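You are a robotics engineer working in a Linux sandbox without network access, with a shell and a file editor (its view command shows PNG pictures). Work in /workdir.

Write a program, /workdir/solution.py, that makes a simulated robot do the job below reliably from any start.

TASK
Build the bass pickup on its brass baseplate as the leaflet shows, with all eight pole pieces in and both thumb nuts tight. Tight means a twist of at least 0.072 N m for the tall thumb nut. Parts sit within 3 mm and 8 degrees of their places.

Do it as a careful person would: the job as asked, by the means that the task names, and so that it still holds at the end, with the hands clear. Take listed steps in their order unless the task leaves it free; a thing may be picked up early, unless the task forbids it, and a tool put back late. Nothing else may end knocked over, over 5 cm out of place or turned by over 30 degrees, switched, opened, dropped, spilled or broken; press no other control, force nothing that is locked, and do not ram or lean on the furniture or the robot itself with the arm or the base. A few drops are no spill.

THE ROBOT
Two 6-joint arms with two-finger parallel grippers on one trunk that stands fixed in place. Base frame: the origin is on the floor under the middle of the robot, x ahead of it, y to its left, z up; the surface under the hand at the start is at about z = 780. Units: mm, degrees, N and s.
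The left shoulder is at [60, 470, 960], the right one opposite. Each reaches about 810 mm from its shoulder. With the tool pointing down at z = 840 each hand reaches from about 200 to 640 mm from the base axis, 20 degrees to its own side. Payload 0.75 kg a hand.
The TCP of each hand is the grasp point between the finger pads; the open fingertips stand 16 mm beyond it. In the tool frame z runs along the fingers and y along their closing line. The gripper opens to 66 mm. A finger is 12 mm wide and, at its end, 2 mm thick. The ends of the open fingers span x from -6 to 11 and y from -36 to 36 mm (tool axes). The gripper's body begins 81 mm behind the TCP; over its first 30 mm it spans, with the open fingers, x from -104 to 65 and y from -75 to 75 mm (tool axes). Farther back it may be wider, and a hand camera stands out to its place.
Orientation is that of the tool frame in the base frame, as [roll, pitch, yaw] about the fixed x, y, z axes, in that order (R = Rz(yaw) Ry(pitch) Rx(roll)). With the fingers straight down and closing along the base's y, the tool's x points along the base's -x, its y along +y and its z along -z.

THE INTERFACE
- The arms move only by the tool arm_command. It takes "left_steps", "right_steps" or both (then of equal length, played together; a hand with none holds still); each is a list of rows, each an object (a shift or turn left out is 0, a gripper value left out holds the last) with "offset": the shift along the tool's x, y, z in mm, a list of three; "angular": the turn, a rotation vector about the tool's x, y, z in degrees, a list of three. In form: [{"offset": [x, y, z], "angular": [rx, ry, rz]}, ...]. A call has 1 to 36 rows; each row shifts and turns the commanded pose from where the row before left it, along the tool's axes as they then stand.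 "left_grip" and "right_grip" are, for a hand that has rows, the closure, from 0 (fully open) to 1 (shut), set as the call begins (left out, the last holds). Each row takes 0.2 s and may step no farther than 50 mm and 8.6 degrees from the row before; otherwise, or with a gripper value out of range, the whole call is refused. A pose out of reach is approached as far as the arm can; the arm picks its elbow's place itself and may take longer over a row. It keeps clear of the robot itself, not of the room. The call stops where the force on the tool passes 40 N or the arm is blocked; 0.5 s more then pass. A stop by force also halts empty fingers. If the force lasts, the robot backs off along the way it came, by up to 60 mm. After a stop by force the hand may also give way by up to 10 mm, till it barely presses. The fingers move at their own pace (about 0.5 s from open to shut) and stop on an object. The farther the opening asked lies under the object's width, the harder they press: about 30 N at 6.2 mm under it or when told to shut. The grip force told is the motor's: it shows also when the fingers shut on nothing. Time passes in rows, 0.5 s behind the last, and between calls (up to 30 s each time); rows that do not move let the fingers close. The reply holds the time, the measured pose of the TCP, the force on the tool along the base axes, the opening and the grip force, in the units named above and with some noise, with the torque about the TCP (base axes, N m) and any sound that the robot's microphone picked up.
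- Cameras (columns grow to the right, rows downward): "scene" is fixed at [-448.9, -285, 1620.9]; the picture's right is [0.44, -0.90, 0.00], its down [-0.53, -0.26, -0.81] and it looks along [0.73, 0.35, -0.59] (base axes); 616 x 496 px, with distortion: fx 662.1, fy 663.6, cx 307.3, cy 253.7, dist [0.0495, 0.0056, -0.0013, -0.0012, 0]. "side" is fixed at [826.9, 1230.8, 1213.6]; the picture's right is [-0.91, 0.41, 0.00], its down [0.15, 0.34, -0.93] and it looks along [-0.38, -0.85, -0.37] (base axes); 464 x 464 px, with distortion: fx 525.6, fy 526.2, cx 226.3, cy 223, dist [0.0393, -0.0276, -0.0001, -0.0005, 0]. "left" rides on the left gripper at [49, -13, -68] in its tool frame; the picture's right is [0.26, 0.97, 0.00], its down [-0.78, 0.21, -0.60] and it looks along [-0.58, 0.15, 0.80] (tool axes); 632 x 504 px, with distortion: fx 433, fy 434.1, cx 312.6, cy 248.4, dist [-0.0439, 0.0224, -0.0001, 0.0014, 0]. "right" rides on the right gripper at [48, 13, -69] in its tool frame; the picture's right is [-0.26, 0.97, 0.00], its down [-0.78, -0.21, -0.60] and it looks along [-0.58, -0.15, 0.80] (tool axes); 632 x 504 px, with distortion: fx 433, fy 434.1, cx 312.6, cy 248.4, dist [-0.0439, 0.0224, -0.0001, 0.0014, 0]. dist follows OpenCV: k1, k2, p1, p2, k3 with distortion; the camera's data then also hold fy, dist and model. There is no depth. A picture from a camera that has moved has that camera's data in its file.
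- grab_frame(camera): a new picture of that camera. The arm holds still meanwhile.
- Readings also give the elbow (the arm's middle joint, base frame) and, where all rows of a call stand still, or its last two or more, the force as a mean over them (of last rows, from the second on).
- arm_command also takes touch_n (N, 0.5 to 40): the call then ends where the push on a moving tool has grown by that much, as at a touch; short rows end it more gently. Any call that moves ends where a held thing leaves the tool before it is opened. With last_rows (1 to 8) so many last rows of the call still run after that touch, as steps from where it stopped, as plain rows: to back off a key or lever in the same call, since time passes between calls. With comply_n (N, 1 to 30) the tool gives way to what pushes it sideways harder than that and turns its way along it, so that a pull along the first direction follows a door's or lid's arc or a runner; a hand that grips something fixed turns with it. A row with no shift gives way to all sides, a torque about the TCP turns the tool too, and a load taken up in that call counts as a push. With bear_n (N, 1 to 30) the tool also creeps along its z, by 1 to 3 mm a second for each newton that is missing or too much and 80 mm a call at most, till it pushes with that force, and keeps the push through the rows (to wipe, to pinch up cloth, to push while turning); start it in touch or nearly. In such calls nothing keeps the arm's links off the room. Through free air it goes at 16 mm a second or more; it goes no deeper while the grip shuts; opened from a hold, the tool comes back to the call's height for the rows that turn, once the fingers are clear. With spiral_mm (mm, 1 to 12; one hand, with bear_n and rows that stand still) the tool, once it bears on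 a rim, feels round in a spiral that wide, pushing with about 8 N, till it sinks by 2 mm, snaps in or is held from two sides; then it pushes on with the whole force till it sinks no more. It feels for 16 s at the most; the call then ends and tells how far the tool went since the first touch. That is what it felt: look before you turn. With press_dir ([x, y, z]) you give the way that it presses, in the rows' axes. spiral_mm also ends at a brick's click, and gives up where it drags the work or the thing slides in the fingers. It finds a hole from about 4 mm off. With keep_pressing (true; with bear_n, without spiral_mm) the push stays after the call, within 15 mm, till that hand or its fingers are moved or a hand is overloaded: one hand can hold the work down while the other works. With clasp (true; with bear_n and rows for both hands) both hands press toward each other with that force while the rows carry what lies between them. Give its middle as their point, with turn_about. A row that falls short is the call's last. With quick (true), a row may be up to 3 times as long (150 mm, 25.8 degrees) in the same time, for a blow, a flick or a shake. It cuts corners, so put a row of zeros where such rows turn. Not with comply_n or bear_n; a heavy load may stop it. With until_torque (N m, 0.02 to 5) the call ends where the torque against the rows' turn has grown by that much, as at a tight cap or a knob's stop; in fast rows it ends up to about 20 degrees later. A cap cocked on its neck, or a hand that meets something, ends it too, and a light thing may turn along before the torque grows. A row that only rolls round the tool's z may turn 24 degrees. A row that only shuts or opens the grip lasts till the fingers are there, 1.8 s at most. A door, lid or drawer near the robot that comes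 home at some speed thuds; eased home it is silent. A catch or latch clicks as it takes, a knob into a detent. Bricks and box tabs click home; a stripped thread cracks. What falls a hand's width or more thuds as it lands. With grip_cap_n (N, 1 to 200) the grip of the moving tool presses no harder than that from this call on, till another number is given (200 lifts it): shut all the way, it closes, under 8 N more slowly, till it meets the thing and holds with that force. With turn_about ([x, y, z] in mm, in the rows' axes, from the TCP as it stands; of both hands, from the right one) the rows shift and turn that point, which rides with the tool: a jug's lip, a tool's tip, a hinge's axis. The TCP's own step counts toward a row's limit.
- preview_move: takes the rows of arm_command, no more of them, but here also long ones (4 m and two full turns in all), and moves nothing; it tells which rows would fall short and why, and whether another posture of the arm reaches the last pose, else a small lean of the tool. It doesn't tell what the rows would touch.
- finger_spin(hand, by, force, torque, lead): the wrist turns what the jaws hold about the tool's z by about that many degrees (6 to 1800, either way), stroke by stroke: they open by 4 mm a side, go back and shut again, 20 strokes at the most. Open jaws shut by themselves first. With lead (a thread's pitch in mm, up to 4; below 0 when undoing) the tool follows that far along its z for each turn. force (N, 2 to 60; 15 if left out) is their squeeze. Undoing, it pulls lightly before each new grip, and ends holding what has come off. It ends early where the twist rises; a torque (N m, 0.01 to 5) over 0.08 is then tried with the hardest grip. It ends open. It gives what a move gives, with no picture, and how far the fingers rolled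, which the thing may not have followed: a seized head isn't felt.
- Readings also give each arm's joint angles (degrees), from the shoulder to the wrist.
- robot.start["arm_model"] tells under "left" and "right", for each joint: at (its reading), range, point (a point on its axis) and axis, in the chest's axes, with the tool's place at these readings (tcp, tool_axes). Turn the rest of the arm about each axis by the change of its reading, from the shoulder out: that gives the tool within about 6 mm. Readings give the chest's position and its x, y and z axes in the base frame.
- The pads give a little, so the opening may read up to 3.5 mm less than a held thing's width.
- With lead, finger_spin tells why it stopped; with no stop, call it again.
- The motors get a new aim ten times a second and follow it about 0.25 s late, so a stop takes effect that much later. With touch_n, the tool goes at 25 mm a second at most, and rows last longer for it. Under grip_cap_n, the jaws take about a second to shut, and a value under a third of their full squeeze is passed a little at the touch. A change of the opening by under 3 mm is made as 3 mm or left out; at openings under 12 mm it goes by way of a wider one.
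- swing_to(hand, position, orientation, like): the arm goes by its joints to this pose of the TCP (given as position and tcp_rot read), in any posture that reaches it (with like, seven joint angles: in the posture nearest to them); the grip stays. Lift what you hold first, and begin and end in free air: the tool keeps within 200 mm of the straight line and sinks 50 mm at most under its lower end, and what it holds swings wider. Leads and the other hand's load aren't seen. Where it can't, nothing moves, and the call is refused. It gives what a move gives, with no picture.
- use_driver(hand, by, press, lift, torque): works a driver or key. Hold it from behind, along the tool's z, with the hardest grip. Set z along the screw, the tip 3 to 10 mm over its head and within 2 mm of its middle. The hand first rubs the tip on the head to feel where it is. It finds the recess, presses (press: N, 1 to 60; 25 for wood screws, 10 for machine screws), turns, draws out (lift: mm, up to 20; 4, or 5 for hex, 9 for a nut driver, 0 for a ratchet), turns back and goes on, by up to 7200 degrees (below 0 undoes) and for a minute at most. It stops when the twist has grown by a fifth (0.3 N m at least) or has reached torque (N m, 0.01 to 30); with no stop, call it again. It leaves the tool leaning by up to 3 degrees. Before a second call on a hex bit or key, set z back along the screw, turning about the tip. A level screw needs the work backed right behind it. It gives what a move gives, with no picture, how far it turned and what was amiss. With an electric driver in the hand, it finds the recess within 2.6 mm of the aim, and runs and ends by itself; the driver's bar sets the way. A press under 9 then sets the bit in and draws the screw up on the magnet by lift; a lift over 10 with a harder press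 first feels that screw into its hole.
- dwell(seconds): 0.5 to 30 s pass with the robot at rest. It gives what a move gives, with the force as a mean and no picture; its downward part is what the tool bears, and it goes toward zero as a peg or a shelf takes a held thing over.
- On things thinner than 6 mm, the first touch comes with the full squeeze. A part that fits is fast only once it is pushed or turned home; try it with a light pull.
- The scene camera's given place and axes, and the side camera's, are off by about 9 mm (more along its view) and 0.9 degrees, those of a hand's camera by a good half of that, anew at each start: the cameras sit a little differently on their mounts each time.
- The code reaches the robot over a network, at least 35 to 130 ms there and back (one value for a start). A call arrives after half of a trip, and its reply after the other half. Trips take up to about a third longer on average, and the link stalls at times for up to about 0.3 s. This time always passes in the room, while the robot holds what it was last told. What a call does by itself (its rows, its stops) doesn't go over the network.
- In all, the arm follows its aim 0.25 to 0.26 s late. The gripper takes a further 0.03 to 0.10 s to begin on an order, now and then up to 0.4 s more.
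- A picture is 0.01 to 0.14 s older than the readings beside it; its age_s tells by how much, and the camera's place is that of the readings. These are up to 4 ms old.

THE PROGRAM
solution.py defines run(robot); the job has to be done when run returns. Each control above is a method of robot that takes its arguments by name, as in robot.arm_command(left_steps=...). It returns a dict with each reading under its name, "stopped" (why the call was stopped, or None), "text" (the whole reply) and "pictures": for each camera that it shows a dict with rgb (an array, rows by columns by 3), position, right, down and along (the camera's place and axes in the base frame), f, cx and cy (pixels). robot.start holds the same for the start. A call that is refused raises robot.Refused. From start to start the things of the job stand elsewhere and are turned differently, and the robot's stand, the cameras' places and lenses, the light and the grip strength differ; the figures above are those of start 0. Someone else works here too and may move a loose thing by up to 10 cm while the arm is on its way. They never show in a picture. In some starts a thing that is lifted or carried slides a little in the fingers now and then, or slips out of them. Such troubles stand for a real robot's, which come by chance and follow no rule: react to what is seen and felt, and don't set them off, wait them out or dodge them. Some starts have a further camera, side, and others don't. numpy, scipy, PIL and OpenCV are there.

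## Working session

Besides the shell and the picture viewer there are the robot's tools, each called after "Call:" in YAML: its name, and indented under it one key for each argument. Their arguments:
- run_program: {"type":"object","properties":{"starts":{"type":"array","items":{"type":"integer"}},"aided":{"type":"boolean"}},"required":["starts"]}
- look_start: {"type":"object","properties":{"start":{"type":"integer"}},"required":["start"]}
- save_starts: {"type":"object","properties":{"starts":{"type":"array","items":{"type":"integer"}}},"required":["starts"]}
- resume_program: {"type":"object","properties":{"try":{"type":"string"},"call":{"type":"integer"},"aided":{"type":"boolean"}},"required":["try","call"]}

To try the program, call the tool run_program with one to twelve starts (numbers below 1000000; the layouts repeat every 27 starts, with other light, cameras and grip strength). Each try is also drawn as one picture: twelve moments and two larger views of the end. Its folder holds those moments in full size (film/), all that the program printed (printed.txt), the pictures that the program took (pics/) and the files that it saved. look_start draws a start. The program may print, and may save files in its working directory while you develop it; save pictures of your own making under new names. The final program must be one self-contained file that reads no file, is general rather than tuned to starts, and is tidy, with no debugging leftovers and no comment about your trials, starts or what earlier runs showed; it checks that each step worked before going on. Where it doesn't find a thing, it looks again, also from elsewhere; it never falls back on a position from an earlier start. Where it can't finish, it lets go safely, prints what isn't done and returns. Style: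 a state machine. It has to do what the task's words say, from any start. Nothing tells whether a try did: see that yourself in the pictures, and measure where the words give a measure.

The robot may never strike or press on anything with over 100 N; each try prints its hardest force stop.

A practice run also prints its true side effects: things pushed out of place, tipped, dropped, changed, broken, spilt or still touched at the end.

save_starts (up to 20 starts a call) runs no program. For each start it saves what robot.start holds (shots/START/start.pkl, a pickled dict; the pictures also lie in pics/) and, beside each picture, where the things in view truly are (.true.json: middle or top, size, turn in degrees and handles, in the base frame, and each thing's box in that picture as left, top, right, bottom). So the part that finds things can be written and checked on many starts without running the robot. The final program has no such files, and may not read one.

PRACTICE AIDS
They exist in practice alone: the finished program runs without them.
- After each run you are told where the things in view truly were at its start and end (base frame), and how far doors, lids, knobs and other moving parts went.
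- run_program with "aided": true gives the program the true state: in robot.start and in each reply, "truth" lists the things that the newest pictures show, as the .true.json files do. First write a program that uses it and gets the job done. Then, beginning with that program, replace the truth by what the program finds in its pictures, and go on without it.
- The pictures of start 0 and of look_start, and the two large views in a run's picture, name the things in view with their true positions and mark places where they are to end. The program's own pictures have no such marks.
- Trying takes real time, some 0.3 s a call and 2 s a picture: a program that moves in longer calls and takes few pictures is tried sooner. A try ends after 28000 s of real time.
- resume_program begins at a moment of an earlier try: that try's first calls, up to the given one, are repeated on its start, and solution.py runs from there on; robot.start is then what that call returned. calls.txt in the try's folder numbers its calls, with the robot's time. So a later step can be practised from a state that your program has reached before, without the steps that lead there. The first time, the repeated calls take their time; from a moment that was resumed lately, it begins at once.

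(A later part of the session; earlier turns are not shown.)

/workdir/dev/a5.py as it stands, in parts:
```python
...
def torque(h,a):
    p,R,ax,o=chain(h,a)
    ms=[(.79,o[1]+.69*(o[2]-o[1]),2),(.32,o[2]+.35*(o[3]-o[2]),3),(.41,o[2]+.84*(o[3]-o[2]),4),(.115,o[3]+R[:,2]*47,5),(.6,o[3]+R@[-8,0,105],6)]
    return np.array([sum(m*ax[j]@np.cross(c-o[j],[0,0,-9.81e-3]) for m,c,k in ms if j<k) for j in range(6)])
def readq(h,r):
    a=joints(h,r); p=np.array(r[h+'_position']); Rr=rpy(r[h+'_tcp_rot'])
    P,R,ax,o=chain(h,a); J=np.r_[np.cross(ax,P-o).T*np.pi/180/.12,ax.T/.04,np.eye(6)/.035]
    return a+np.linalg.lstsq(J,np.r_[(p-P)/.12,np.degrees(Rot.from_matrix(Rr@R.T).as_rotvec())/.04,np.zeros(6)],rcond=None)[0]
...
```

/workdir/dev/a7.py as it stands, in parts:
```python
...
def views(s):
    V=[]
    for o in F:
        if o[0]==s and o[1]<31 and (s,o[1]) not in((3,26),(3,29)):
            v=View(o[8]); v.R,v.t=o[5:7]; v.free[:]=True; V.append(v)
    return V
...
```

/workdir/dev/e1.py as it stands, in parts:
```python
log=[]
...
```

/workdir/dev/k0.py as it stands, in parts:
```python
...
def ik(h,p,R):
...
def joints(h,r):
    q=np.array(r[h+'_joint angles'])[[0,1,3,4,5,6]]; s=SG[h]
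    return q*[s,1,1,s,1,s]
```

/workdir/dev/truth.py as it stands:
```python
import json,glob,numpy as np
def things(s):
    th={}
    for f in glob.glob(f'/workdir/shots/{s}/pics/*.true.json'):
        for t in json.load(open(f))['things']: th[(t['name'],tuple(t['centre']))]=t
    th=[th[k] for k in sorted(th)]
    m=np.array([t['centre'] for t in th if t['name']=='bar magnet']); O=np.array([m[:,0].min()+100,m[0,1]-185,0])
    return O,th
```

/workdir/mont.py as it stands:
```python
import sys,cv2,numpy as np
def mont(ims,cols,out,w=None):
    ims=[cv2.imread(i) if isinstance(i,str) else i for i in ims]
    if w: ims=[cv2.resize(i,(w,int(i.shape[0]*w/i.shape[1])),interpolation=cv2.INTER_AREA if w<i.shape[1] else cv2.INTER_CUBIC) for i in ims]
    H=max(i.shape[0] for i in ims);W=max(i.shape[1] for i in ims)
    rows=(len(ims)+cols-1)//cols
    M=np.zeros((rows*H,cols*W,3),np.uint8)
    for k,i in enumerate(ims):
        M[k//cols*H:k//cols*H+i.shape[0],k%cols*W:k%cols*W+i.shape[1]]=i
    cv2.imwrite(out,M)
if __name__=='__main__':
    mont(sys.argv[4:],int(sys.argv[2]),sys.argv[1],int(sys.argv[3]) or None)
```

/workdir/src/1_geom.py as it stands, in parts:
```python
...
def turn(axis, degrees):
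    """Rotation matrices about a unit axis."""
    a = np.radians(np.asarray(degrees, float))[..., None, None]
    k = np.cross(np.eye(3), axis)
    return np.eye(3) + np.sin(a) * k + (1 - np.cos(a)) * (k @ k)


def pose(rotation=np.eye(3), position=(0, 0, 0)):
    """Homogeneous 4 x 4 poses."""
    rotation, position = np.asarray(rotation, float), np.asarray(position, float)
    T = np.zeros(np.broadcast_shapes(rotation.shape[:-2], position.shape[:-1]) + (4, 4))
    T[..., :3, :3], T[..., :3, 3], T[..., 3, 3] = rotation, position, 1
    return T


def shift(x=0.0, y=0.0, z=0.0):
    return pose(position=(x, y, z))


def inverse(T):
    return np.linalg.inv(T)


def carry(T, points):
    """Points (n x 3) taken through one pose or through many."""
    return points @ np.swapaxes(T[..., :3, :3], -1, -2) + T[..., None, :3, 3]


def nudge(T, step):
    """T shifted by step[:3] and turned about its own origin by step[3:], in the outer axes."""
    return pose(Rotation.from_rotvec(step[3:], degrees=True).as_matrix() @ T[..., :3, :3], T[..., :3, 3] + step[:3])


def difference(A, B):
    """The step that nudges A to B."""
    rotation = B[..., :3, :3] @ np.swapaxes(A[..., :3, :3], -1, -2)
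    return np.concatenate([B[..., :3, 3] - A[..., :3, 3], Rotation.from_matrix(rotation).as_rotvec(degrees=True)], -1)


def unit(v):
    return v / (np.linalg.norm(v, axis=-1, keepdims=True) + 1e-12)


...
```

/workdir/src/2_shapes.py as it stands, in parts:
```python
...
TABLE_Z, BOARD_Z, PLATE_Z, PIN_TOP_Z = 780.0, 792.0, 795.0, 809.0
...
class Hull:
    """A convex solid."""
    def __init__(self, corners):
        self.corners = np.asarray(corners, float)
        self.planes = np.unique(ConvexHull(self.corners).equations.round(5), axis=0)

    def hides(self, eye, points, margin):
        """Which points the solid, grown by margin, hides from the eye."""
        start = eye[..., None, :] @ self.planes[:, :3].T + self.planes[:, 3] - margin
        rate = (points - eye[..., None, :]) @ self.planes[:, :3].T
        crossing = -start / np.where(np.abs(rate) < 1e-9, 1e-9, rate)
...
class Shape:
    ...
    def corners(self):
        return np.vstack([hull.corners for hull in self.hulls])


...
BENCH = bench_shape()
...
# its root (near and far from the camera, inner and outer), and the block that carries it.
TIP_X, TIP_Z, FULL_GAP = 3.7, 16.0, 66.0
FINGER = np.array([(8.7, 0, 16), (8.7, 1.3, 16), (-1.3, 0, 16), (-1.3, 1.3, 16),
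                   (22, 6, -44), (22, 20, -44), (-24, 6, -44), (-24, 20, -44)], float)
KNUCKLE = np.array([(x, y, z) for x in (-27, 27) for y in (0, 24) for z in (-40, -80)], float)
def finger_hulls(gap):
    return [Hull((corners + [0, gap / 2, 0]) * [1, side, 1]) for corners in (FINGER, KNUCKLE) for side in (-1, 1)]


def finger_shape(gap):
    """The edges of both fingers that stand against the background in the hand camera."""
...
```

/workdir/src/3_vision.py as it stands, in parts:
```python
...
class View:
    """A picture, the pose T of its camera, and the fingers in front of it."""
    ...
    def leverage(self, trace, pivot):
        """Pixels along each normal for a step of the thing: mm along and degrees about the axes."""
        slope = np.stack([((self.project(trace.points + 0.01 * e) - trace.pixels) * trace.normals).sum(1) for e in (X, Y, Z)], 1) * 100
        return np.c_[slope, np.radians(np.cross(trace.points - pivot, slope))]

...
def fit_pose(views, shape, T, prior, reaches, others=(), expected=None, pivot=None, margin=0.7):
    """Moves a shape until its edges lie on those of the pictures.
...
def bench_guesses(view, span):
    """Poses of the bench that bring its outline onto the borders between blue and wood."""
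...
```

```bash
cd /workdir
cat > dev/a12.py <<'E'
import sys; sys.path.insert(0,'dev')
from a5 import *
np.set_printoptions(suppress=True,linewidth=200,precision=2)
for s in (0,3,9,10):
    L=pickle.load(open(f'runs/005_start{s}/log.pkl','rb')); h=L[0][2]
    M=[(e[2],readq(h,e[5]),ik(h,e[3],e[4])) for e in L if e[0]=='move' and e[1]==h]
    q=np.array([m[1] for m in M]); c=np.array([m[2] for m in M]); T=np.array([torque(h,a) for a in q])
    d=np.diff(q,axis=0); lag=(q-c)[1:]; T=T[1:]; tag=np.array([m[0] for m in M])[1:]
    print('start',s)
    for j in range(6):
        k=(abs(d[:,j])>1)&(tag=='')
        A=np.c_[np.ones(k.sum()),-np.sign(d[k,j]),T[k,j],-np.sign(d[k,j])*abs(T[k,j])]
        if j in(0,5): A=A[:,:2]
        x=np.linalg.lstsq(A,lag[k,j],rcond=None)[0]
        print('  j',j+1,x.round(3),'res',(lag[k,j]-A@x).std().round(3),'tau',T[k,j].min().round(2),T[k,j].max().round(2))
    if s==9:
        k=np.where(tag!='')[0]
        for i in k[:26]: print('   ',tag[i],'dc',(c[i+1]-c[i]),'dq',d[i],'lag',lag[i])
E
python dev/a12.py
```

```text
start 0
  j 1 [-0.14  0.02] res 0.228 tau 0.0 0.0
  j 2 [-1.34  1.41  0.29 -0.12] res 0.516 tau 2.47 8.49
  j 3 [ 1.14  4.01 -0.34 -1.22] res 0.961 tau 2.47 3.51
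  j 4 [ 0.51  0.06 -0.46  0.91] res 0.314 tau -0.3 0.18
  j 5 [ 0.13  0.41  0.66 -2.51] res 0.588 tau -0.17 0.29
  j 6 [-0.16  0.2 ] res 0.323 tau -0.03 0.02
start 3
  j 1 [ 0.01 -0.02] res 0.203 tau 0.0 0.0
  j 2 [ 0.39 -0.86  0.03  0.22] res 0.331 tau 4.27 8.54
  j 3 [-0.28  1.09  0.04 -0.25] res 0.574 tau 3.06 3.63
  j 4 [-0.24  0.12 -0.83  0.18] res 0.204 tau -0.22 0.35
  j 5 [ 0.13  0.37  0.85 -2.37] res 0.405 tau -0.05 0.32
  j 6 [0.07 0.14] res 0.387 tau -0.03 0.03
start 9
  j 1 [-0.02 -0.06] res 0.178 tau 0.0 0.0
  j 2 [-0.64  0.71  0.16  0.  ] res 0.334 tau 4.57 8.88
  j 3 [ 1.56  0.07 -0.55  0.03] res 0.621 tau 3.19 3.78
  j 4 [ 0.23  0.18  0.07 -0.14] res 0.132 tau -0.41 0.28
  j 5 [ 0.37 -0.06 -0.07  0.05] res 0.436 tau -0.08 0.38
  j 6 [0.08 0.27] res 0.225 tau -0.02 0.03
    step0 dc [  0.     1.61   8.47   0.   -10.08   0.  ] dq [ -0.24   1.22   8.38  -0.   -10.23  -0.51] lag [-0.28 -0.34 -0.39  0.32  0.33 -0.49]
    dwell dc [0. 0. 0. 0. 0. 0.] dq [-0.01  0.03  0.06  0.02  0.03  0.03] lag [-0.29 -0.3  -0.33  0.34  0.36 -0.46]
    dwell dc [0. 0. 0. 0. 0. 0.] dq [-0.   -0.    0.08 -0.   -0.04 -0.  ] lag [-0.3  -0.3  -0.24  0.34  0.32 -0.46]
    dwell dc [0. 0. 0. 0. 0. 0.] dq [-0.    0.05  0.   -0.02  0.01 -0.01] lag [-0.3  -0.25 -0.24  0.32  0.33 -0.47]
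    dwell dc [0. 0. 0. 0. 0. 0.] dq [-0.01  0.02  0.07 -0.   -0.09 -0.  ] lag [-0.31 -0.23 -0.17  0.32  0.24 -0.47]
    step dc [ 0.    0.6  -1.15 -0.    0.55 -0.  ] dq [-0.01  0.42 -0.38  0.02  0.3  -0.02] lag [-0.32 -0.41  0.6   0.34 -0.01 -0.49]
    step dc [ 0.    0.62 -1.19 -0.    0.57  0.  ] dq [ 0.    0.48 -1.    0.    0.51  0.  ] lag [-0.32 -0.55  0.78  0.34 -0.06 -0.49]
    step dc [ 0.    0.64 -1.22 -0.    0.59  0.  ] dq [-0.    1.02 -1.9  -0.02  1.   -0.01] lag [-0.32 -0.17  0.11  0.32  0.35 -0.49]
    step dc [ 0.    0.66 -1.27 -0.    0.61  0.  ] dq [ 0.02  0.79 -1.61  0.02  0.69  0.01] lag [-0.3  -0.04 -0.23  0.34  0.43 -0.48]
    step dc [ 0.   -0.66  1.27  0.   -0.61  0.  ] dq [ 0.03  0.03  0.4  -0.01 -0.31  0.  ] lag [-0.28  0.65 -1.1   0.33  0.73 -0.48]
    step dc [ 0.   -0.64  1.22  0.   -0.59  0.  ] dq [ 0.01 -0.03  1.39 -0.02 -0.72  0.07] lag [-0.27  1.26 -0.93  0.31  0.6  -0.4 ]
    step dc [ 0.   -0.62  1.19  0.   -0.57 -0.  ] dq [ 0.01 -0.01  0.72  0.05 -0.36  0.03] lag [-0.26  1.86 -1.4   0.36  0.81 -0.38]
    step dc [ 0.   -0.6   1.15  0.   -0.55  0.  ] dq [ 0.05 -0.12  0.92 -0.04 -0.52  0.01] lag [-0.21  2.34 -1.63  0.32  0.84 -0.37]
    step dc [ 0.   -0.59  1.12  0.   -0.53  0.  ] dq [ 0.05 -0.62  1.02 -0.   -0.38  0.08] lag [-0.16  2.31 -1.73  0.31  0.98 -0.29]
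    step dc [ 0.   -0.57  1.09  0.   -0.52  0.  ] dq [ 0.02 -0.66  1.22  0.02 -0.53  0.  ] lag [-0.14  2.22 -1.6   0.34  0.98 -0.29]
    step dc [ 0.   -0.56  1.06  0.   -0.5   0.  ] dq [-0.01 -0.4   0.85  0.02 -0.56  0.  ] lag [-0.14  2.38 -1.8   0.35  0.92 -0.28]
    step dc [ 0.   -0.55  1.04  0.   -0.49  0.  ] dq [ 0.01 -0.62  1.21 -0.03 -0.53 -0.  ] lag [-0.13  2.31 -1.63  0.32  0.87 -0.28]
    step dc [ 0.    1.11 -2.1  -0.    0.99  0.  ] dq [-0.01 -0.04 -0.62  0.01  0.51  0.  ] lag [-0.14  1.17 -0.15  0.33  0.39 -0.28]
    step dc [ 0.    1.16 -2.21 -0.    1.05  0.  ] dq [ 0.01  0.01 -1.9   0.01  0.88  0.01] lag [-0.13  0.02  0.15  0.34  0.23 -0.27]
    step dc [ 0.2   0.   -0.   -0.06  0.    0.22] dq [ 0.06  0.   -0.4  -0.01  0.22  0.05] lag [-0.27  0.02 -0.24  0.39  0.44 -0.44]
    step dc [ 0.2   0.   -0.01 -0.06  0.    0.22] dq [ 0.19  0.01 -0.02 -0.   -0.01  0.14] lag [-0.28  0.03 -0.25  0.44  0.42 -0.52]
    step dc [ 0.2   0.01 -0.01 -0.06  0.01  0.22] dq [ 0.18  0.    0.01 -0.08  0.01  0.2 ] lag [-0.3   0.03 -0.23  0.41  0.42 -0.53]
    step dc [ 0.2   0.01 -0.01 -0.06  0.01  0.22] dq [ 0.33  0.08 -0.26 -0.1   0.13  0.32] lag [-0.18  0.1  -0.48  0.37  0.55 -0.43]
    step dc [-0.2  -0.01  0.01  0.06 -0.01 -0.22] dq [ 0.01  0.01 -0.04  0.    0.05  0.  ] lag [ 0.03  0.11 -0.53  0.31  0.61 -0.21]
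    step dc [-0.2  -0.01  0.01  0.06 -0.01 -0.22] dq [-0.09  0.1  -0.11  0.01 -0.   -0.14] lag [ 0.15  0.22 -0.65  0.26  0.61 -0.12]
    step dc [-0.2  -0.    0.01  0.06 -0.   -0.22] dq [-0.19  0.05 -0.08 -0.01  0.05 -0.2 ] lag [ 0.16  0.27 -0.74  0.19  0.66 -0.1 ]
start 10
  j 1 [ 0.11 -0.07] res 0.19 tau 0.0 0.0
  j 2 [-1.18  2.4   0.22 -0.21] res 0.395 tau 4.66 8.95
  j 3 [-2.38 -5.27  0.59  1.58] res 0.654 tau 3.14 3.68
  j 4 [-0.02 -0.01 -0.07  0.45] res 0.253 tau -0.28 0.31
  j 5 [ 0.34 -0.02 -0.86  1.21] res 0.377 tau -0.17 0.28
  j 6 [0.29 0.26] res 0.261 tau -0.02 0.02
```

```bash
cd /workdir; cat dev/a11.py; timeout 500 python dev/a11.py 2>&1 | tail -20
```

```text
# finger geometry from silhouettes, with mounts from the kinematic calibration
import sys; sys.path.insert(0,'dev')
import a5, pickle
from scipy.optimize import least_squares
import os
if not os.path.exists('dev/mounts.pkl'):
    M={}
    for s in (0,3,9,10):
        d,e=a5.run(s,['off','mt','mr','bt','br']); h='left' if s in(0,10) else 'right'; mp,mR=a5.mount(h); M[s]=(mp+d['mt'],a5.rv(a5.np.radians(d['mr']))@mR)
    pickle.dump(M,open('dev/mounts.pkl','wb'))
M=pickle.load(open('dev/mounts.pkl','rb'))
for f in ('1_geom','2_shapes','3_vision'): exec(open(f'src/{f}.py').read())
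from mont import mont
V=[]
for s in M:
    P=[e for e in pickle.load(open(f'runs/005_start{s}/log.pkl','rb')) if e[0]=='pic']
    p=dict(P[0][3]); p['rgb']=np.percentile([e[3]['rgb'] for e in P[:30:2]],70,axis=0).astype(np.uint8); v=View(p); v.T=pose(M[s][1],M[s][0]); v.gap=66; v.s=s; V.append(v)
L=pickle.load(open('runs/004_start0/log.pkl','rb'))
for k,g in((4,0),(5,20.1)):
    v=View(L[k][1]['pictures']['left']); v.T=V[0].T; v.gap=g; v.s=0; V.append(v)
def fing(x):
    return np.array([(x[0],0,16),(x[0],x[2],16),(x[1],0,16),(x[1],x[2],16),(22,6,-44),(x[3],x[4],-44),(x[5],x[6],-44),(-24,20,-44)],float)
x=np.r_[8.7,-1.3,1.3,22,20,-24,6,np.zeros(24)]
def tr(v,x):
    global FINGER; FINGER=fing(x); k=list(M).index(v.s); sh=finger_shape(v.gap); T=nudge(np.eye(4),x[7+6*k:13+6*k])
    return carry(T,sh.table[:,:3]),sh,T
for reach in (14,8,4,2):
    O=[]
    for v in V:
        P,sh,T=tr(v,x); ok=v.sees(P)&((v.gap>10)|(sh.table[:,3]>0.05)&(sh.table[:,2]>-5)); sh.table=sh.table[ok]; t=v.trace(sh,T); m=v.nearest_edges(t,reach); O.append((ok,t.pixels+t.normals*m[:,None],t.normals,len(P)))
    def res(x):
        r=[]
        for v,(ok,u,n,N) in zip(V,O):
            P=tr(v,x)[0]; P=np.resize(P,(N,3))[ok]; r.append(np.nan_to_num(((v.project(P)-u)*n).sum(1)))
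        return np.r_[np.concatenate(r),x[7:]/np.tile([.5,.5,1.5,.15,.15,.5],4)]
    def fixed(gap):
        s=Shape(1.0)
        for side in(-1,1):
            c=(FINGER+[0,gap/2,0])*[1,side,1]
            for a,b,out,n in((c[0],c[2],Z,8),(c[1],(c[1]+c[5])/2,X+side*Y,30),(c[2],(c[2]+c[6])/2,-X-side*Y,30)):
                s.pitch=(np.linalg.norm(b-a)-2)/n; s.edge(a+unit(b-a),b-unit(b-a),X-Z,X-Z+1e-3*out,LIGHTER)
        return s
    if reach==14: finger_shape=fixed; continue
    r=least_squares(res,x,loss='cauchy',f_scale=reach/4,diff_step=None); x=r.x; print(reach,x[:7].round(2),np.median(np.abs(r.fun)).round(2)); 
print(x[7:].reshape(4,6).round(2))
I=[]
for v in (V[1],V[4],V[5]):
    im=np.ascontiguousarray(v.rgb[...,::-1])
    for u in v.project(tr(v,x)[0]): cv2.circle(im,tuple(u.round().astype(int)),1,(0,0,255),-1)
    I.append(im)
mont(I,3,'v/a.png')
8 [  8.78  -1.61   0.49  21.22  25.08 -21.77   5.23] 0.14
4 [  8.78  -1.62   0.34  20.78  26.66 -21.98   5.32] 0.12
2 [  8.77  -1.61   0.39  21.07  25.64 -22.07   5.37] 0.11
[[-0.07  0.04  0.4  -0.02 -0.02 -0.47]
 [ 0.05  0.   -0.06 -0.04  0.03 -1.76]
 [-0.07  0.02  0.01 -0.01  0.04 -2.55]
 [ 0.09  0.12  0.75  0.03 -0.07  0.25]]
```

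```bash
cd /workdir; python - <<'E'
s=open('src/2_shapes.py').read()
s=s.replace("""FINGER = np.array([(8.7, 0, 16), (8.7, 1.3, 16), (-1.3, 0, 16), (-1.3, 1.3, 16),
                   (22, 6, -44), (22, 20, -44), (-24, 6, -44), (-24, 20, -44)], float)""","""FINGER = np.array([(8.77, 0, 16), (8.77, 0.4, 16), (-1.6, 0, 16), (-1.6, 0.4, 16),
                   (21.1, 5.4, -44), (21.1, 25.6, -44), (-22.1, 5.4, -44), (-22.1, 22, -44)])""")
s=s.replace("TIP_X, TIP_Z, FULL_GAP = 3.7, 16.0, 66.0","TIP_X, TIP_Z, TIP_WIDTH, FULL_GAP = 3.6, 16.0, 10.4, 66.0")
s=s.replace("""        self.planes = np.unique(ConvexHull(self.corners).equations.round(5), axis=0)
""","""        self.planes = np.unique(ConvexHull(self.corners).equations.round(5), axis=0)
        self.low, self.high = self.corners.min(0), self.corners.max(0)

    def distance(self, points):
        return (points @ self.planes[:, :3].T + self.planes[:, 3]).max(-1)
""")
open('src/2_shapes.py','w').write(s)
E
cat > src/4_arm.py <<'E'

# ---------------------------------------------------------------- arms

ELBOW, FOREARM, TOOL = np.array([59.55, 0.0, 300.0]), 300.0, 199.7
LOWEST, HIGHEST = np.array([-150, -95, 27, -165, 12, -170]), np.array([150, 66, 170, 165, 121, 170])
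DOWN = np.diag([-1.0, 1.0, -1.0])

# What calibration finds, and how large it usually is: the joints' zeros, the place of the
# shoulder relative to the bench, the place of the camera on the hand.
ERROR_SIZES = np.array([0.7, 0.7, 0.7, 2, 2, 2, 20, 20, 4, 0.4, 0.4, 0.7, 3.5, 3.5, 3.5, 0.8, 0.8, 0.8])
UNMODELLED = np.diag(np.repeat([0.25, 0.06], 3) ** 2)


def links(q):
    """Elbow, wrist and tool pose in the shoulder's frame."""
    upper = turn(Z, q[..., 0]) @ turn(Y, q[..., 1])
    fore = upper @ turn(Y, q[..., 2] - 90)
    hand = fore @ turn(X, q[..., 3]) @ turn(Y, q[..., 4]) @ turn(X, q[..., 5]) @ turn(Y, 90)
    elbow = upper @ ELBOW
    wrist = elbow + FOREARM * fore[..., 0]
    return elbow, wrist, pose(hand, wrist + TOOL * hand[..., 2])


def forward(q):
    return links(q)[2]


def backward(T):
    """Joint angles for tool poses in the shoulder's frame, elbow up; nan where there are none."""
    x, y, z = np.moveaxis(T[..., :3, 3] - TOOL * T[..., :3, 2], -1, 0)
    upper, bend, span = np.linalg.norm(ELBOW), np.arctan2(ELBOW[0], ELBOW[2]), np.sqrt(x * x + y * y + z * z)
    with np.errstate(invalid="ignore"):
        rise = np.arctan2(z, np.hypot(x, y)) + np.arccos((upper ** 2 + span ** 2 - FOREARM ** 2) / (2 * upper * span))
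        fold = np.arccos((span ** 2 - upper ** 2 - FOREARM ** 2) / (2 * upper * FOREARM))
    waist, shoulder, elbow = np.degrees([np.arctan2(y, x), np.pi / 2 - rise - bend, fold + bend])
    M = turn(Y, 90 - shoulder - elbow) @ turn(Z, -waist) @ T[..., :3, :3] @ turn(Y, -90)
    wrist = np.degrees([np.arctan2(M[..., 1, 0], -M[..., 2, 0]), np.arccos(np.clip(M[..., 0, 0], -1, 1)),
                        np.arctan2(M[..., 0, 1], M[..., 0, 2])])
    return np.stack([waist, shoulder, elbow, *wrist], -1)


def within_limits(q, margin=0.0):
    return ((q >= LOWEST + margin) & (q <= HIGHEST - margin)).all(-1)


def line(A, B, n):
    """n poses evenly spaced from A to B."""
    return np.array([nudge(A, part * difference(A, B)) for part in np.linspace(0, 1, n)])


def slopes(poses, x):
    """How the poses made by a function of x change with each element of x."""
    here = poses(x)
    return np.stack([difference(here, poses(x + step)) for step in 1e-3 * np.eye(len(x))], -1) * 1e3


class Arm:
    """One arm: its calibration against the bench, and moves that allow for its joints' friction."""

    def __init__(self, robot, hand, origin):
        self.robot, self.hand, self.origin = robot, hand, origin
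        self.side = {"left": -1, "right": 1}[hand]
        self.signs = np.array([self.side, 1, 1, self.side, 1, self.side])
        self.shoulder = shift(60, -470 * self.side, 960)
        along = unit(np.array([-48, -12.8 * self.side, 66.8]))
        right = unit(np.cross(Z, along)) * -1
        self.nominal_mount = pose(np.c_[right, np.cross(along, right), along], (48, 12.8 * self.side, -69.1))
        self.errors, self.covariance, self.sightings = np.zeros(18), np.diag(ERROR_SIZES ** 2), []
        self.trim, self.lag_bias, self.command_known = np.eye(4), np.zeros((2, 6)), False
        self.read(robot.start)
        self.command = self.q

    def read(self, reply):
        """Takes the joint angles from a reply, refined by the tool pose that it tells."""
        def reading(name):
            return np.array(reply[f"{self.hand}_{name}"], float)

        q = reading("joint angles")[[0, 1, 3, 4, 5, 6]] * self.signs
        told = pose(Rotation.from_euler("xyz", reading("tcp_rot"), degrees=True).as_matrix(), reading("position"))
        weights = np.repeat([0.3, 0.9], 3)
        system = np.vstack([slopes(forward, q) * weights[:, None], np.eye(6)])
        miss = np.r_[difference(self.shoulder @ forward(q), told) * weights, np.zeros(6)]
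        self.q = q + np.linalg.lstsq(system, miss, rcond=None)[0]
        self.gap, self.reply = float(reading("finger_gap")), reply

    # Where the arm truly is.

    def base(self, errors=None):
        errors = self.errors if errors is None else errors
        return nudge(shift(*-self.origin) @ self.shoulder, errors[6:12])

    @property
    def mount(self):
        return nudge(self.nominal_mount, self.errors[12:])

    def tool(self, q=None):
        return self.trim @ self.base() @ forward((self.q if q is None else q) + self.errors[:6])

    def joints(self, T):
        return backward(inverse(self.trim @ self.base()) @ T) - self.errors[:6]

    def cameras(self, q, errors):
        """Poses of the camera in the bench frame or, where q is nan, on the tool."""
        tools = self.base(errors) @ forward(np.nan_to_num(q) + errors[:6])
        return np.where(np.isnan(q[..., :1, None]), np.eye(4), tools) @ nudge(self.nominal_mount, errors[12:])

    def doubt(self, q):
        """Covariance of the camera's pose."""
        J = slopes(lambda errors: self.cameras(q, errors), self.errors)
        return J @ self.covariance @ J.T + UNMODELLED

    def calibrate(self):
        q, seen, weights = map(np.array, zip(*self.sightings))
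        prior = np.diag(ERROR_SIZES ** -2.0)
        for damping in (1e-4, 0.01, 0.05):
            miss, J = difference(self.cameras(q, self.errors), seen), slopes(lambda e: self.cameras(q, e), self.errors)
            trust = 1 / (1 + damping * np.einsum("ni,nij,nj->n", miss, weights, miss))
            weighted = np.swapaxes(J, 1, 2) @ weights * trust[:, None, None]
            self.covariance = np.linalg.inv(prior + (weighted @ J).sum(0))
            self.errors = self.errors + self.covariance @ ((weighted @ miss[..., None]).sum(0)[:, 0] - prior @ self.errors)

    def locate(self, view, shape, others=()):
        """Sets a view's pose from the calibration and a fixed shape that it shows; gives the sighting, if any."""
        view.T, view.mount, doubt = self.cameras(view.q, self.errors), self.mount, self.doubt(view.q)
        margin = 1 + 2 * np.sqrt(self.covariance.diagonal()[12:15].max())
        trace = view.trace(shape, np.eye(4), others, margin=margin)
        if len(trace) < 20:
            return None
        levers = view.leverage(trace, view.eye)
        reach = 3 * np.sqrt(((levers @ doubt) * levers).sum(1).mean())
        guesses = [np.eye(4)] + (bench_guesses(view, 2 * int(min(reach, 100) / 2 + 5)) if reach > 9 and shape is BENCH else [])
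        reaches = [r for r in (16, 10, 6) if r < 1.5 * reach] + [4, 2.5, 2]
        prior = np.linalg.inv(doubt)
        fit = max((fit_pose([view], shape, T, prior, reaches, others, np.eye(4), view.eye, margin) for T in guesses),
                  key=lambda f: f.merit)
        view.share = fit.share  #dev
        if fit.share < 0.5 or fit.met < 20:
            return None
        expected, view.T = view.T, inverse(fit.T) @ view.T
        information = fit.information + 1e-3 * prior
        alone = nudge(view.T, np.linalg.solve(information, prior @ difference(expected, view.T)))
        return view.q, alone, np.linalg.inv(np.linalg.inv(information) + UNMODELLED)

    def look(self, others=()):
        """Takes a picture, and learns from it where the arm is."""
        view = View(self.robot.grab_frame(camera=self.hand)["pictures"][self.hand])
        view.q, view.arm, view.fingers = self.q, self, finger_hulls(self.gap)
        sighting = self.locate(view, BENCH, others)
        if sighting:
            self.sightings.append(sighting)
            self.calibrate()
        view.mount, self.trim = self.mount, view.T @ inverse(self.cameras(self.q, self.errors))
        note("view", view, sighting is not None)  #dev
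        return view

    def find_fingers(self, views):
        """Learns where the camera is on the hand from pictures that all show the open fingers."""
        view = copy.copy(views[0])
        view.image = np.percentile([v.image for v in views], 70, axis=0).astype(np.float32)
        view.q, view.fingers = np.full(6, np.nan), []
        sighting = self.locate(view, finger_shape(FULL_GAP))
        if sighting:
            self.sightings.append(sighting)
            self.calibrate()
        return sighting is not None

    # Moves.

    def lag(self, q, ways):
        """How far friction leaves the joints from their commands when they move these ways (1 or -1)."""
        elbow, wrist, tool = links(q)
        load = np.hypot(*np.array([elbow, wrist, tool[:3, 3]])[:, :2].T) @ [0.008, 0.008, 0.0034]
        middle, half = np.array([0, 0.085 * load, 0, 0, 0, 0]), np.array([0.2, 0.12 * load, 0.5, 0.15, 0.25, 0.25])
        return middle - ways * half + np.where(ways > 0, *self.lag_bias)

    def send(self, commands, gap=None, **options):
        """Plays commanded joint angles, one row each. Tells whether all were played."""
        poses = forward(np.vstack([self.command, commands]))
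        steps = difference(np.eye(4), inverse(poses[:-1]) @ poses[1:])
        rows = [{"offset": step[:3].tolist(), "angular": step[3:].tolist()} for step in steps]
        if gap is not None:
            options[f"{self.hand}_grip"] = float(np.clip(1 - gap / FULL_GAP, 0, 1))
        for first in range(0, len(rows), 36):
            self.read(self.robot.arm_command(**{f"{self.hand}_steps": rows[first:first + 36]}, **options))
            if self.reply["stopped"]:
                note("stopped", self.reply["stopped"])  #dev
                self.command, self.command_known = self.q, False
                return False
        self.command = commands[-1]
        return True

    def follow(self, path, pace=40.0, free=True, **options):
        """Goes through closely spaced joint angles at about pace mm a row, easing in and out."""
        poses = forward(path)
        steps = difference(poses[:-1], poses[1:])
        lengths = np.maximum(np.linalg.norm(steps[:, :3], axis=1) / pace, np.linalg.norm(steps[:, 3:], axis=1) / min(7.8, pace / 2))
        gone = np.r_[0, np.cumsum(lengths + 1e-6)]
        strides = np.r_[0.5, np.ones(int(np.ceil(max(gone[-1] - 1.3, 0)))), 0.55, 0.25]
        knots = np.stack([np.interp(np.cumsum(strides) / strides.sum() * gone[-1], gone, column) for column in path.T], 1)
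        lag, ways, before, commands = self.q - self.command, np.zeros(6), self.q, []
        for knot in knots:
            moving = np.abs(knot - before) > 0.015
            ways, before = np.where(moving, np.sign(knot - before), ways), np.where(moving, knot, before)
            wanted = np.where(ways != 0, self.lag(knot, ways), lag)
            if not commands:
                commands.append(self.q - 0.8 * wanted - 0.2 * lag)
            commands.append(knot - wanted)
        done = self.send(self.in_short_rows(commands), **options)
        if done and free:
            surprise = np.clip(self.q - self.command - self.lag(self.q, ways), -0.6, 0.6) * (1.0 if pace < 20 else 0.0)
            self.lag_bias += 0.7 * surprise * [ways > 0, ways < 0]
        note("move", self, path[-1], ways, pace)  #dev
        return done

    def in_short_rows(self, commands):
        rows = [self.command]
        for command in commands:
            step = difference(forward(rows[-1]), forward(command))
            parts = int(max(np.linalg.norm(step[:3]) / 48, np.linalg.norm(step[3:]) / 8.4)) + 1
            rows.extend(np.linspace(rows[-1], command, parts + 1)[1:])
        return np.array(rows[1:])

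    def straight(self, T, pace=12.0, **options):
        path = self.joints(line(self.tool(), T, 12))
        if not within_limits(path, -3).all():
            raise Setback(f"the {self.hand} arm cannot reach along its way")
        return self.follow(path, pace, **options)

    def settle(self, T, tolerance, point=(TIP_X, 0, TIP_Z), tries=6):
        """Brings a point of the tool to where it is at pose T; the last bit with the lighter joints."""
        handle = shift(*point)
        for _ in range(tries):
            miss = difference(self.tool() @ handle, T @ handle)
            if np.linalg.norm(miss[:3] * [1, 1, 0.4]) < tolerance and np.linalg.norm(miss[3:]) < 1.2:
                return True
            if np.linalg.norm(miss[:3] * [1, 1, 0.5]) > 2.5 or np.linalg.norm(miss[3:]) > 1.2:
                self.straight(T, 4.0)
                continue
            weights = np.array([1, 1, 0.4, 0.03, 0.03, 0.5])
            levers = slopes(lambda q: self.tool(q) @ handle, self.q) * weights[:, None]
            chosen = [3, 4, 5] if abs(miss[2]) < tolerance else [2, 3, 4, 5]
            step = np.zeros(6)
            step[chosen] = np.linalg.lstsq(levers[:, chosen], miss * weights, rcond=None)[0]
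            self.follow(np.array([self.q, self.q + step]), 4.0)
        return False

    def grip(self, gap, **options):
        return self.send(self.command[None], gap, **options)

    def resume_command(self):
        """Makes the commanded pose known, which it is not at the start or after a stop."""
        T = self.shoulder @ forward(self.q)
        self.command, self.command_known = self.q, True
        self.read(self.robot.swing_to(hand=self.hand, position=T[:3, 3].tolist(),
                                      orientation=Rotation.from_matrix(T[:3, :3]).as_euler("xyz", degrees=True).tolist(),
                                      like=np.insert(self.q * self.signs, 2, 0).tolist()))
E
cat > src/5_room.py <<'E'

# ---------------------------------------------------------------- keeping clear

def box(x0, x1, y0, y1, z0, z1):
    return Hull([(x, y, z) for x in (x0, x1) for y in (y0, y1) for z in (z0, z1)])


# The furniture round the bench: table, flight case, guitar, leaflet, valves, plug.
FURNITURE = [box(-180, 700, -900, 900, 700, TABLE_Z), box(124, 700, -158, 900, 700, 884), box(165, 700, -75, 900, 700, 938),
             Hull([(x, y, z) for x, z in ((-140, 700), (-140, 790), (20, 1055), (70, 1055), (70, 700)) for y in (299, 540)]),
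             box(105, 180, -400, -335, 700, 872), box(128, 200, -255, -210, 700, 797)]
SAFE = 12.0


def skin(corners, pitch):
    """Points over the faces of a solid with eight corners, listed like those of a box."""
    c = np.reshape(corners, (2, 2, 2, 3)).astype(float)
    ticks = [np.linspace(0, 1, 2 + int(np.linalg.norm(np.diff(c, axis=k), axis=-1).max() / pitch)) for k in range(3)]
    points = np.einsum("ia,jb,kc,abcd->ijkd", *[np.c_[1 - t, t] for t in ticks], c)
    outer = np.ones(points.shape[:3], bool)
    outer[1:-1, 1:-1, 1:-1] = False
    return points[outer]


def balls(points, radius):
    return np.c_[points, np.full(len(points), float(radius))]


def finger_balls():
    """One finger as balls (centre and radius), closer together near its tip."""
    tip, root = FINGER[:4], FINGER[4:]
    return np.vstack([balls(skin([tip + a * (root - tip), tip + b * (root - tip)], pitch), radius)
                      for a, b, pitch, radius in ((0, 0.1, 2.2, 0.3), (0.14, 0.3, 3.5, 0.5), (0.4, 1, 10, 3))] +
                     [balls(skin(KNUCKLE, 20), 4)])


FINGER_BALLS = finger_balls()
BODY_BALLS = np.vstack([balls(skin(box(*extent).corners, 20), 5) for extent in (
    (-35, 35, -75, 75, -120, -81), (-109, -35, -23, 23, -135, -96), (35, 62, -24, 24, -111, -56), (-35, 35, -35, 35, -200, -120))])


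def hand_balls(gap):
    finger = FINGER_BALLS + [0, gap / 2, 0, 0]
    return np.vstack([finger, finger * [1, -1, 1, 1], BODY_BALLS])


def moved(T, cloud):
    return np.concatenate([carry(T, cloud[:, :3]), np.broadcast_to(cloud[:, 3:], T.shape[:-2] + (len(cloud), 1))], -1).reshape(-1, 4)


class Room:
    """The solids that a hand has to keep clear of."""

    def __init__(self, hulls):
        self.hulls = hulls
        self.low, self.high = np.array([h.low for h in hulls]), np.array([h.high for h in hulls])

    def clearance(self, cloud, enough=SAFE):
        """The smallest distance between the balls and the solids, up to enough."""
        low, high = cloud[:, :3] - cloud[:, 3:], cloud[:, :3] + cloud[:, 3:]
        for k in np.flatnonzero(((self.low < high.max(0) + enough) & (self.high > low.min(0) - enough)).all(1)):
            near = cloud[low[:, 2] < self.high[k, 2] + enough]
            near = near[(np.abs(near[:, :2] - (self.low[k, :2] + self.high[k, :2]) / 2) - near[:, 3:]
                         < (self.high[k, :2] - self.low[k, :2]) / 2 + enough).all(1)]
            if len(near):
                enough = min(enough, (self.hulls[k].distance(near[:, :3]) - near[:, 3]).min())
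        return enough

    def arm_clearance(self, arm, q, cloud, enough=SAFE):
        """The same for a forearm and for balls that ride on its tool, at one or more postures."""
        elbow, wrist, _ = links(np.atleast_2d(q) + arm.errors[:6])
        forearm = carry(arm.base(), np.linspace(elbow, wrist, 8).reshape(-1, 3))
        return self.clearance(np.vstack([moved(arm.tool(q), cloud), balls(forearm, 48)]), enough)

    def route(self, arm, goal, cloud):
        """Joint angles from where the arm is to the goal, raised as far as it takes to keep clear."""
        ends = np.array([arm.q, goal])
        needed = min(self.arm_clearance(arm, ends, cloud, 2 * SAFE) - 3, 2 * SAFE - 3)
        count = 6 + int(np.abs(goal - arm.q).max() / 4)
        for rise in (0, 2, 4, 7, 11, 16, 22, 30):
            raised = np.maximum(ends - [0, rise, 0, 0, 0, 0], LOWEST)
            path = np.vstack([np.linspace(ends[0], raised[0], 2 + rise // 3)[:-1], np.linspace(*raised, count),
                              np.linspace(raised[1], ends[1], 2 + rise // 3)[1:]])
            if self.arm_clearance(arm, path, cloud, needed) >= needed:
                return path
        raise Setback(f"the {arm.hand} arm has no free way")
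E
python - <<'E'
import pickle,numpy as np,copy
np.set_printoptions(suppress=True,linewidth=200,precision=4)
for f in ('1_geom','2_shapes','3_vision','4_arm','5_room'): exec(open(f'src/{f}.py').read())
class R: start=pickle.load(open('shots/0/start.pkl','rb'))
for h in('left','right'):
    a=Arm(R,h,np.array([380,180,0.])); print(a.nominal_mount, a.q, a.tool()[:3,3], a.joints(a.tool()))
print(len(FINGER_BALLS),len(BODY_BALLS))
import time; r=Room(FURNITURE+BENCH.hulls); t=time.time(); print(r.arm_clearance(a,a.joints(pose(DOWN,(0,-50,830))),hand_balls(20)),time.time()-t)
M=pickle.load(open('dev/mounts.pkl','rb'))
for s in M:
    a=Arm(R,'left' if s in(0,10) else 'right',np.zeros(3)); print(difference(a.nominal_mount,pose(M[s][1],M[s][0])))
E
```

```text
[[  0.2577  -0.7753  -0.5766  48.    ]
 [  0.9662   0.2068   0.1538 -12.8   ]
 [ -0.      -0.5967   0.8024 -69.1   ]
 [  0.       0.       0.       1.    ]] [-11.6712  -4.5771 100.2819  -0.0761  85.0424 -11.6285] [   4.426   222.7145 1034.2917] [-11.6712  -4.5771 100.2819  -0.0761  85.0424 -11.6285]
[[ -0.2577  -0.7753  -0.5766  48.    ]
 [  0.9662  -0.2068  -0.1538  12.8   ]
 [ -0.      -0.5967   0.8024 -69.1   ]
 [  0.       0.       0.       1.    ]] [64.2959 38.298  44.3923  0.0803 98.3764 64.1014] [ -91.8922 -175.4754  997.0374] [64.2959 38.298  44.3923  0.0803 98.3764 64.1014]
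348 326
12.0 0.0010483264923095703
[-5.5478  1.9829 -3.1993  0.7818  0.1745 -0.3719]
[-3.7322 -1.1187  3.8702  0.166  -0.0207 -1.3414]
[-3.9458  1.3445  6.6504 -0.431  -0.4298 -2.2858]
[ 2.8717 -3.2212  0.036  -0.2415  0.5988  0.0461]
```

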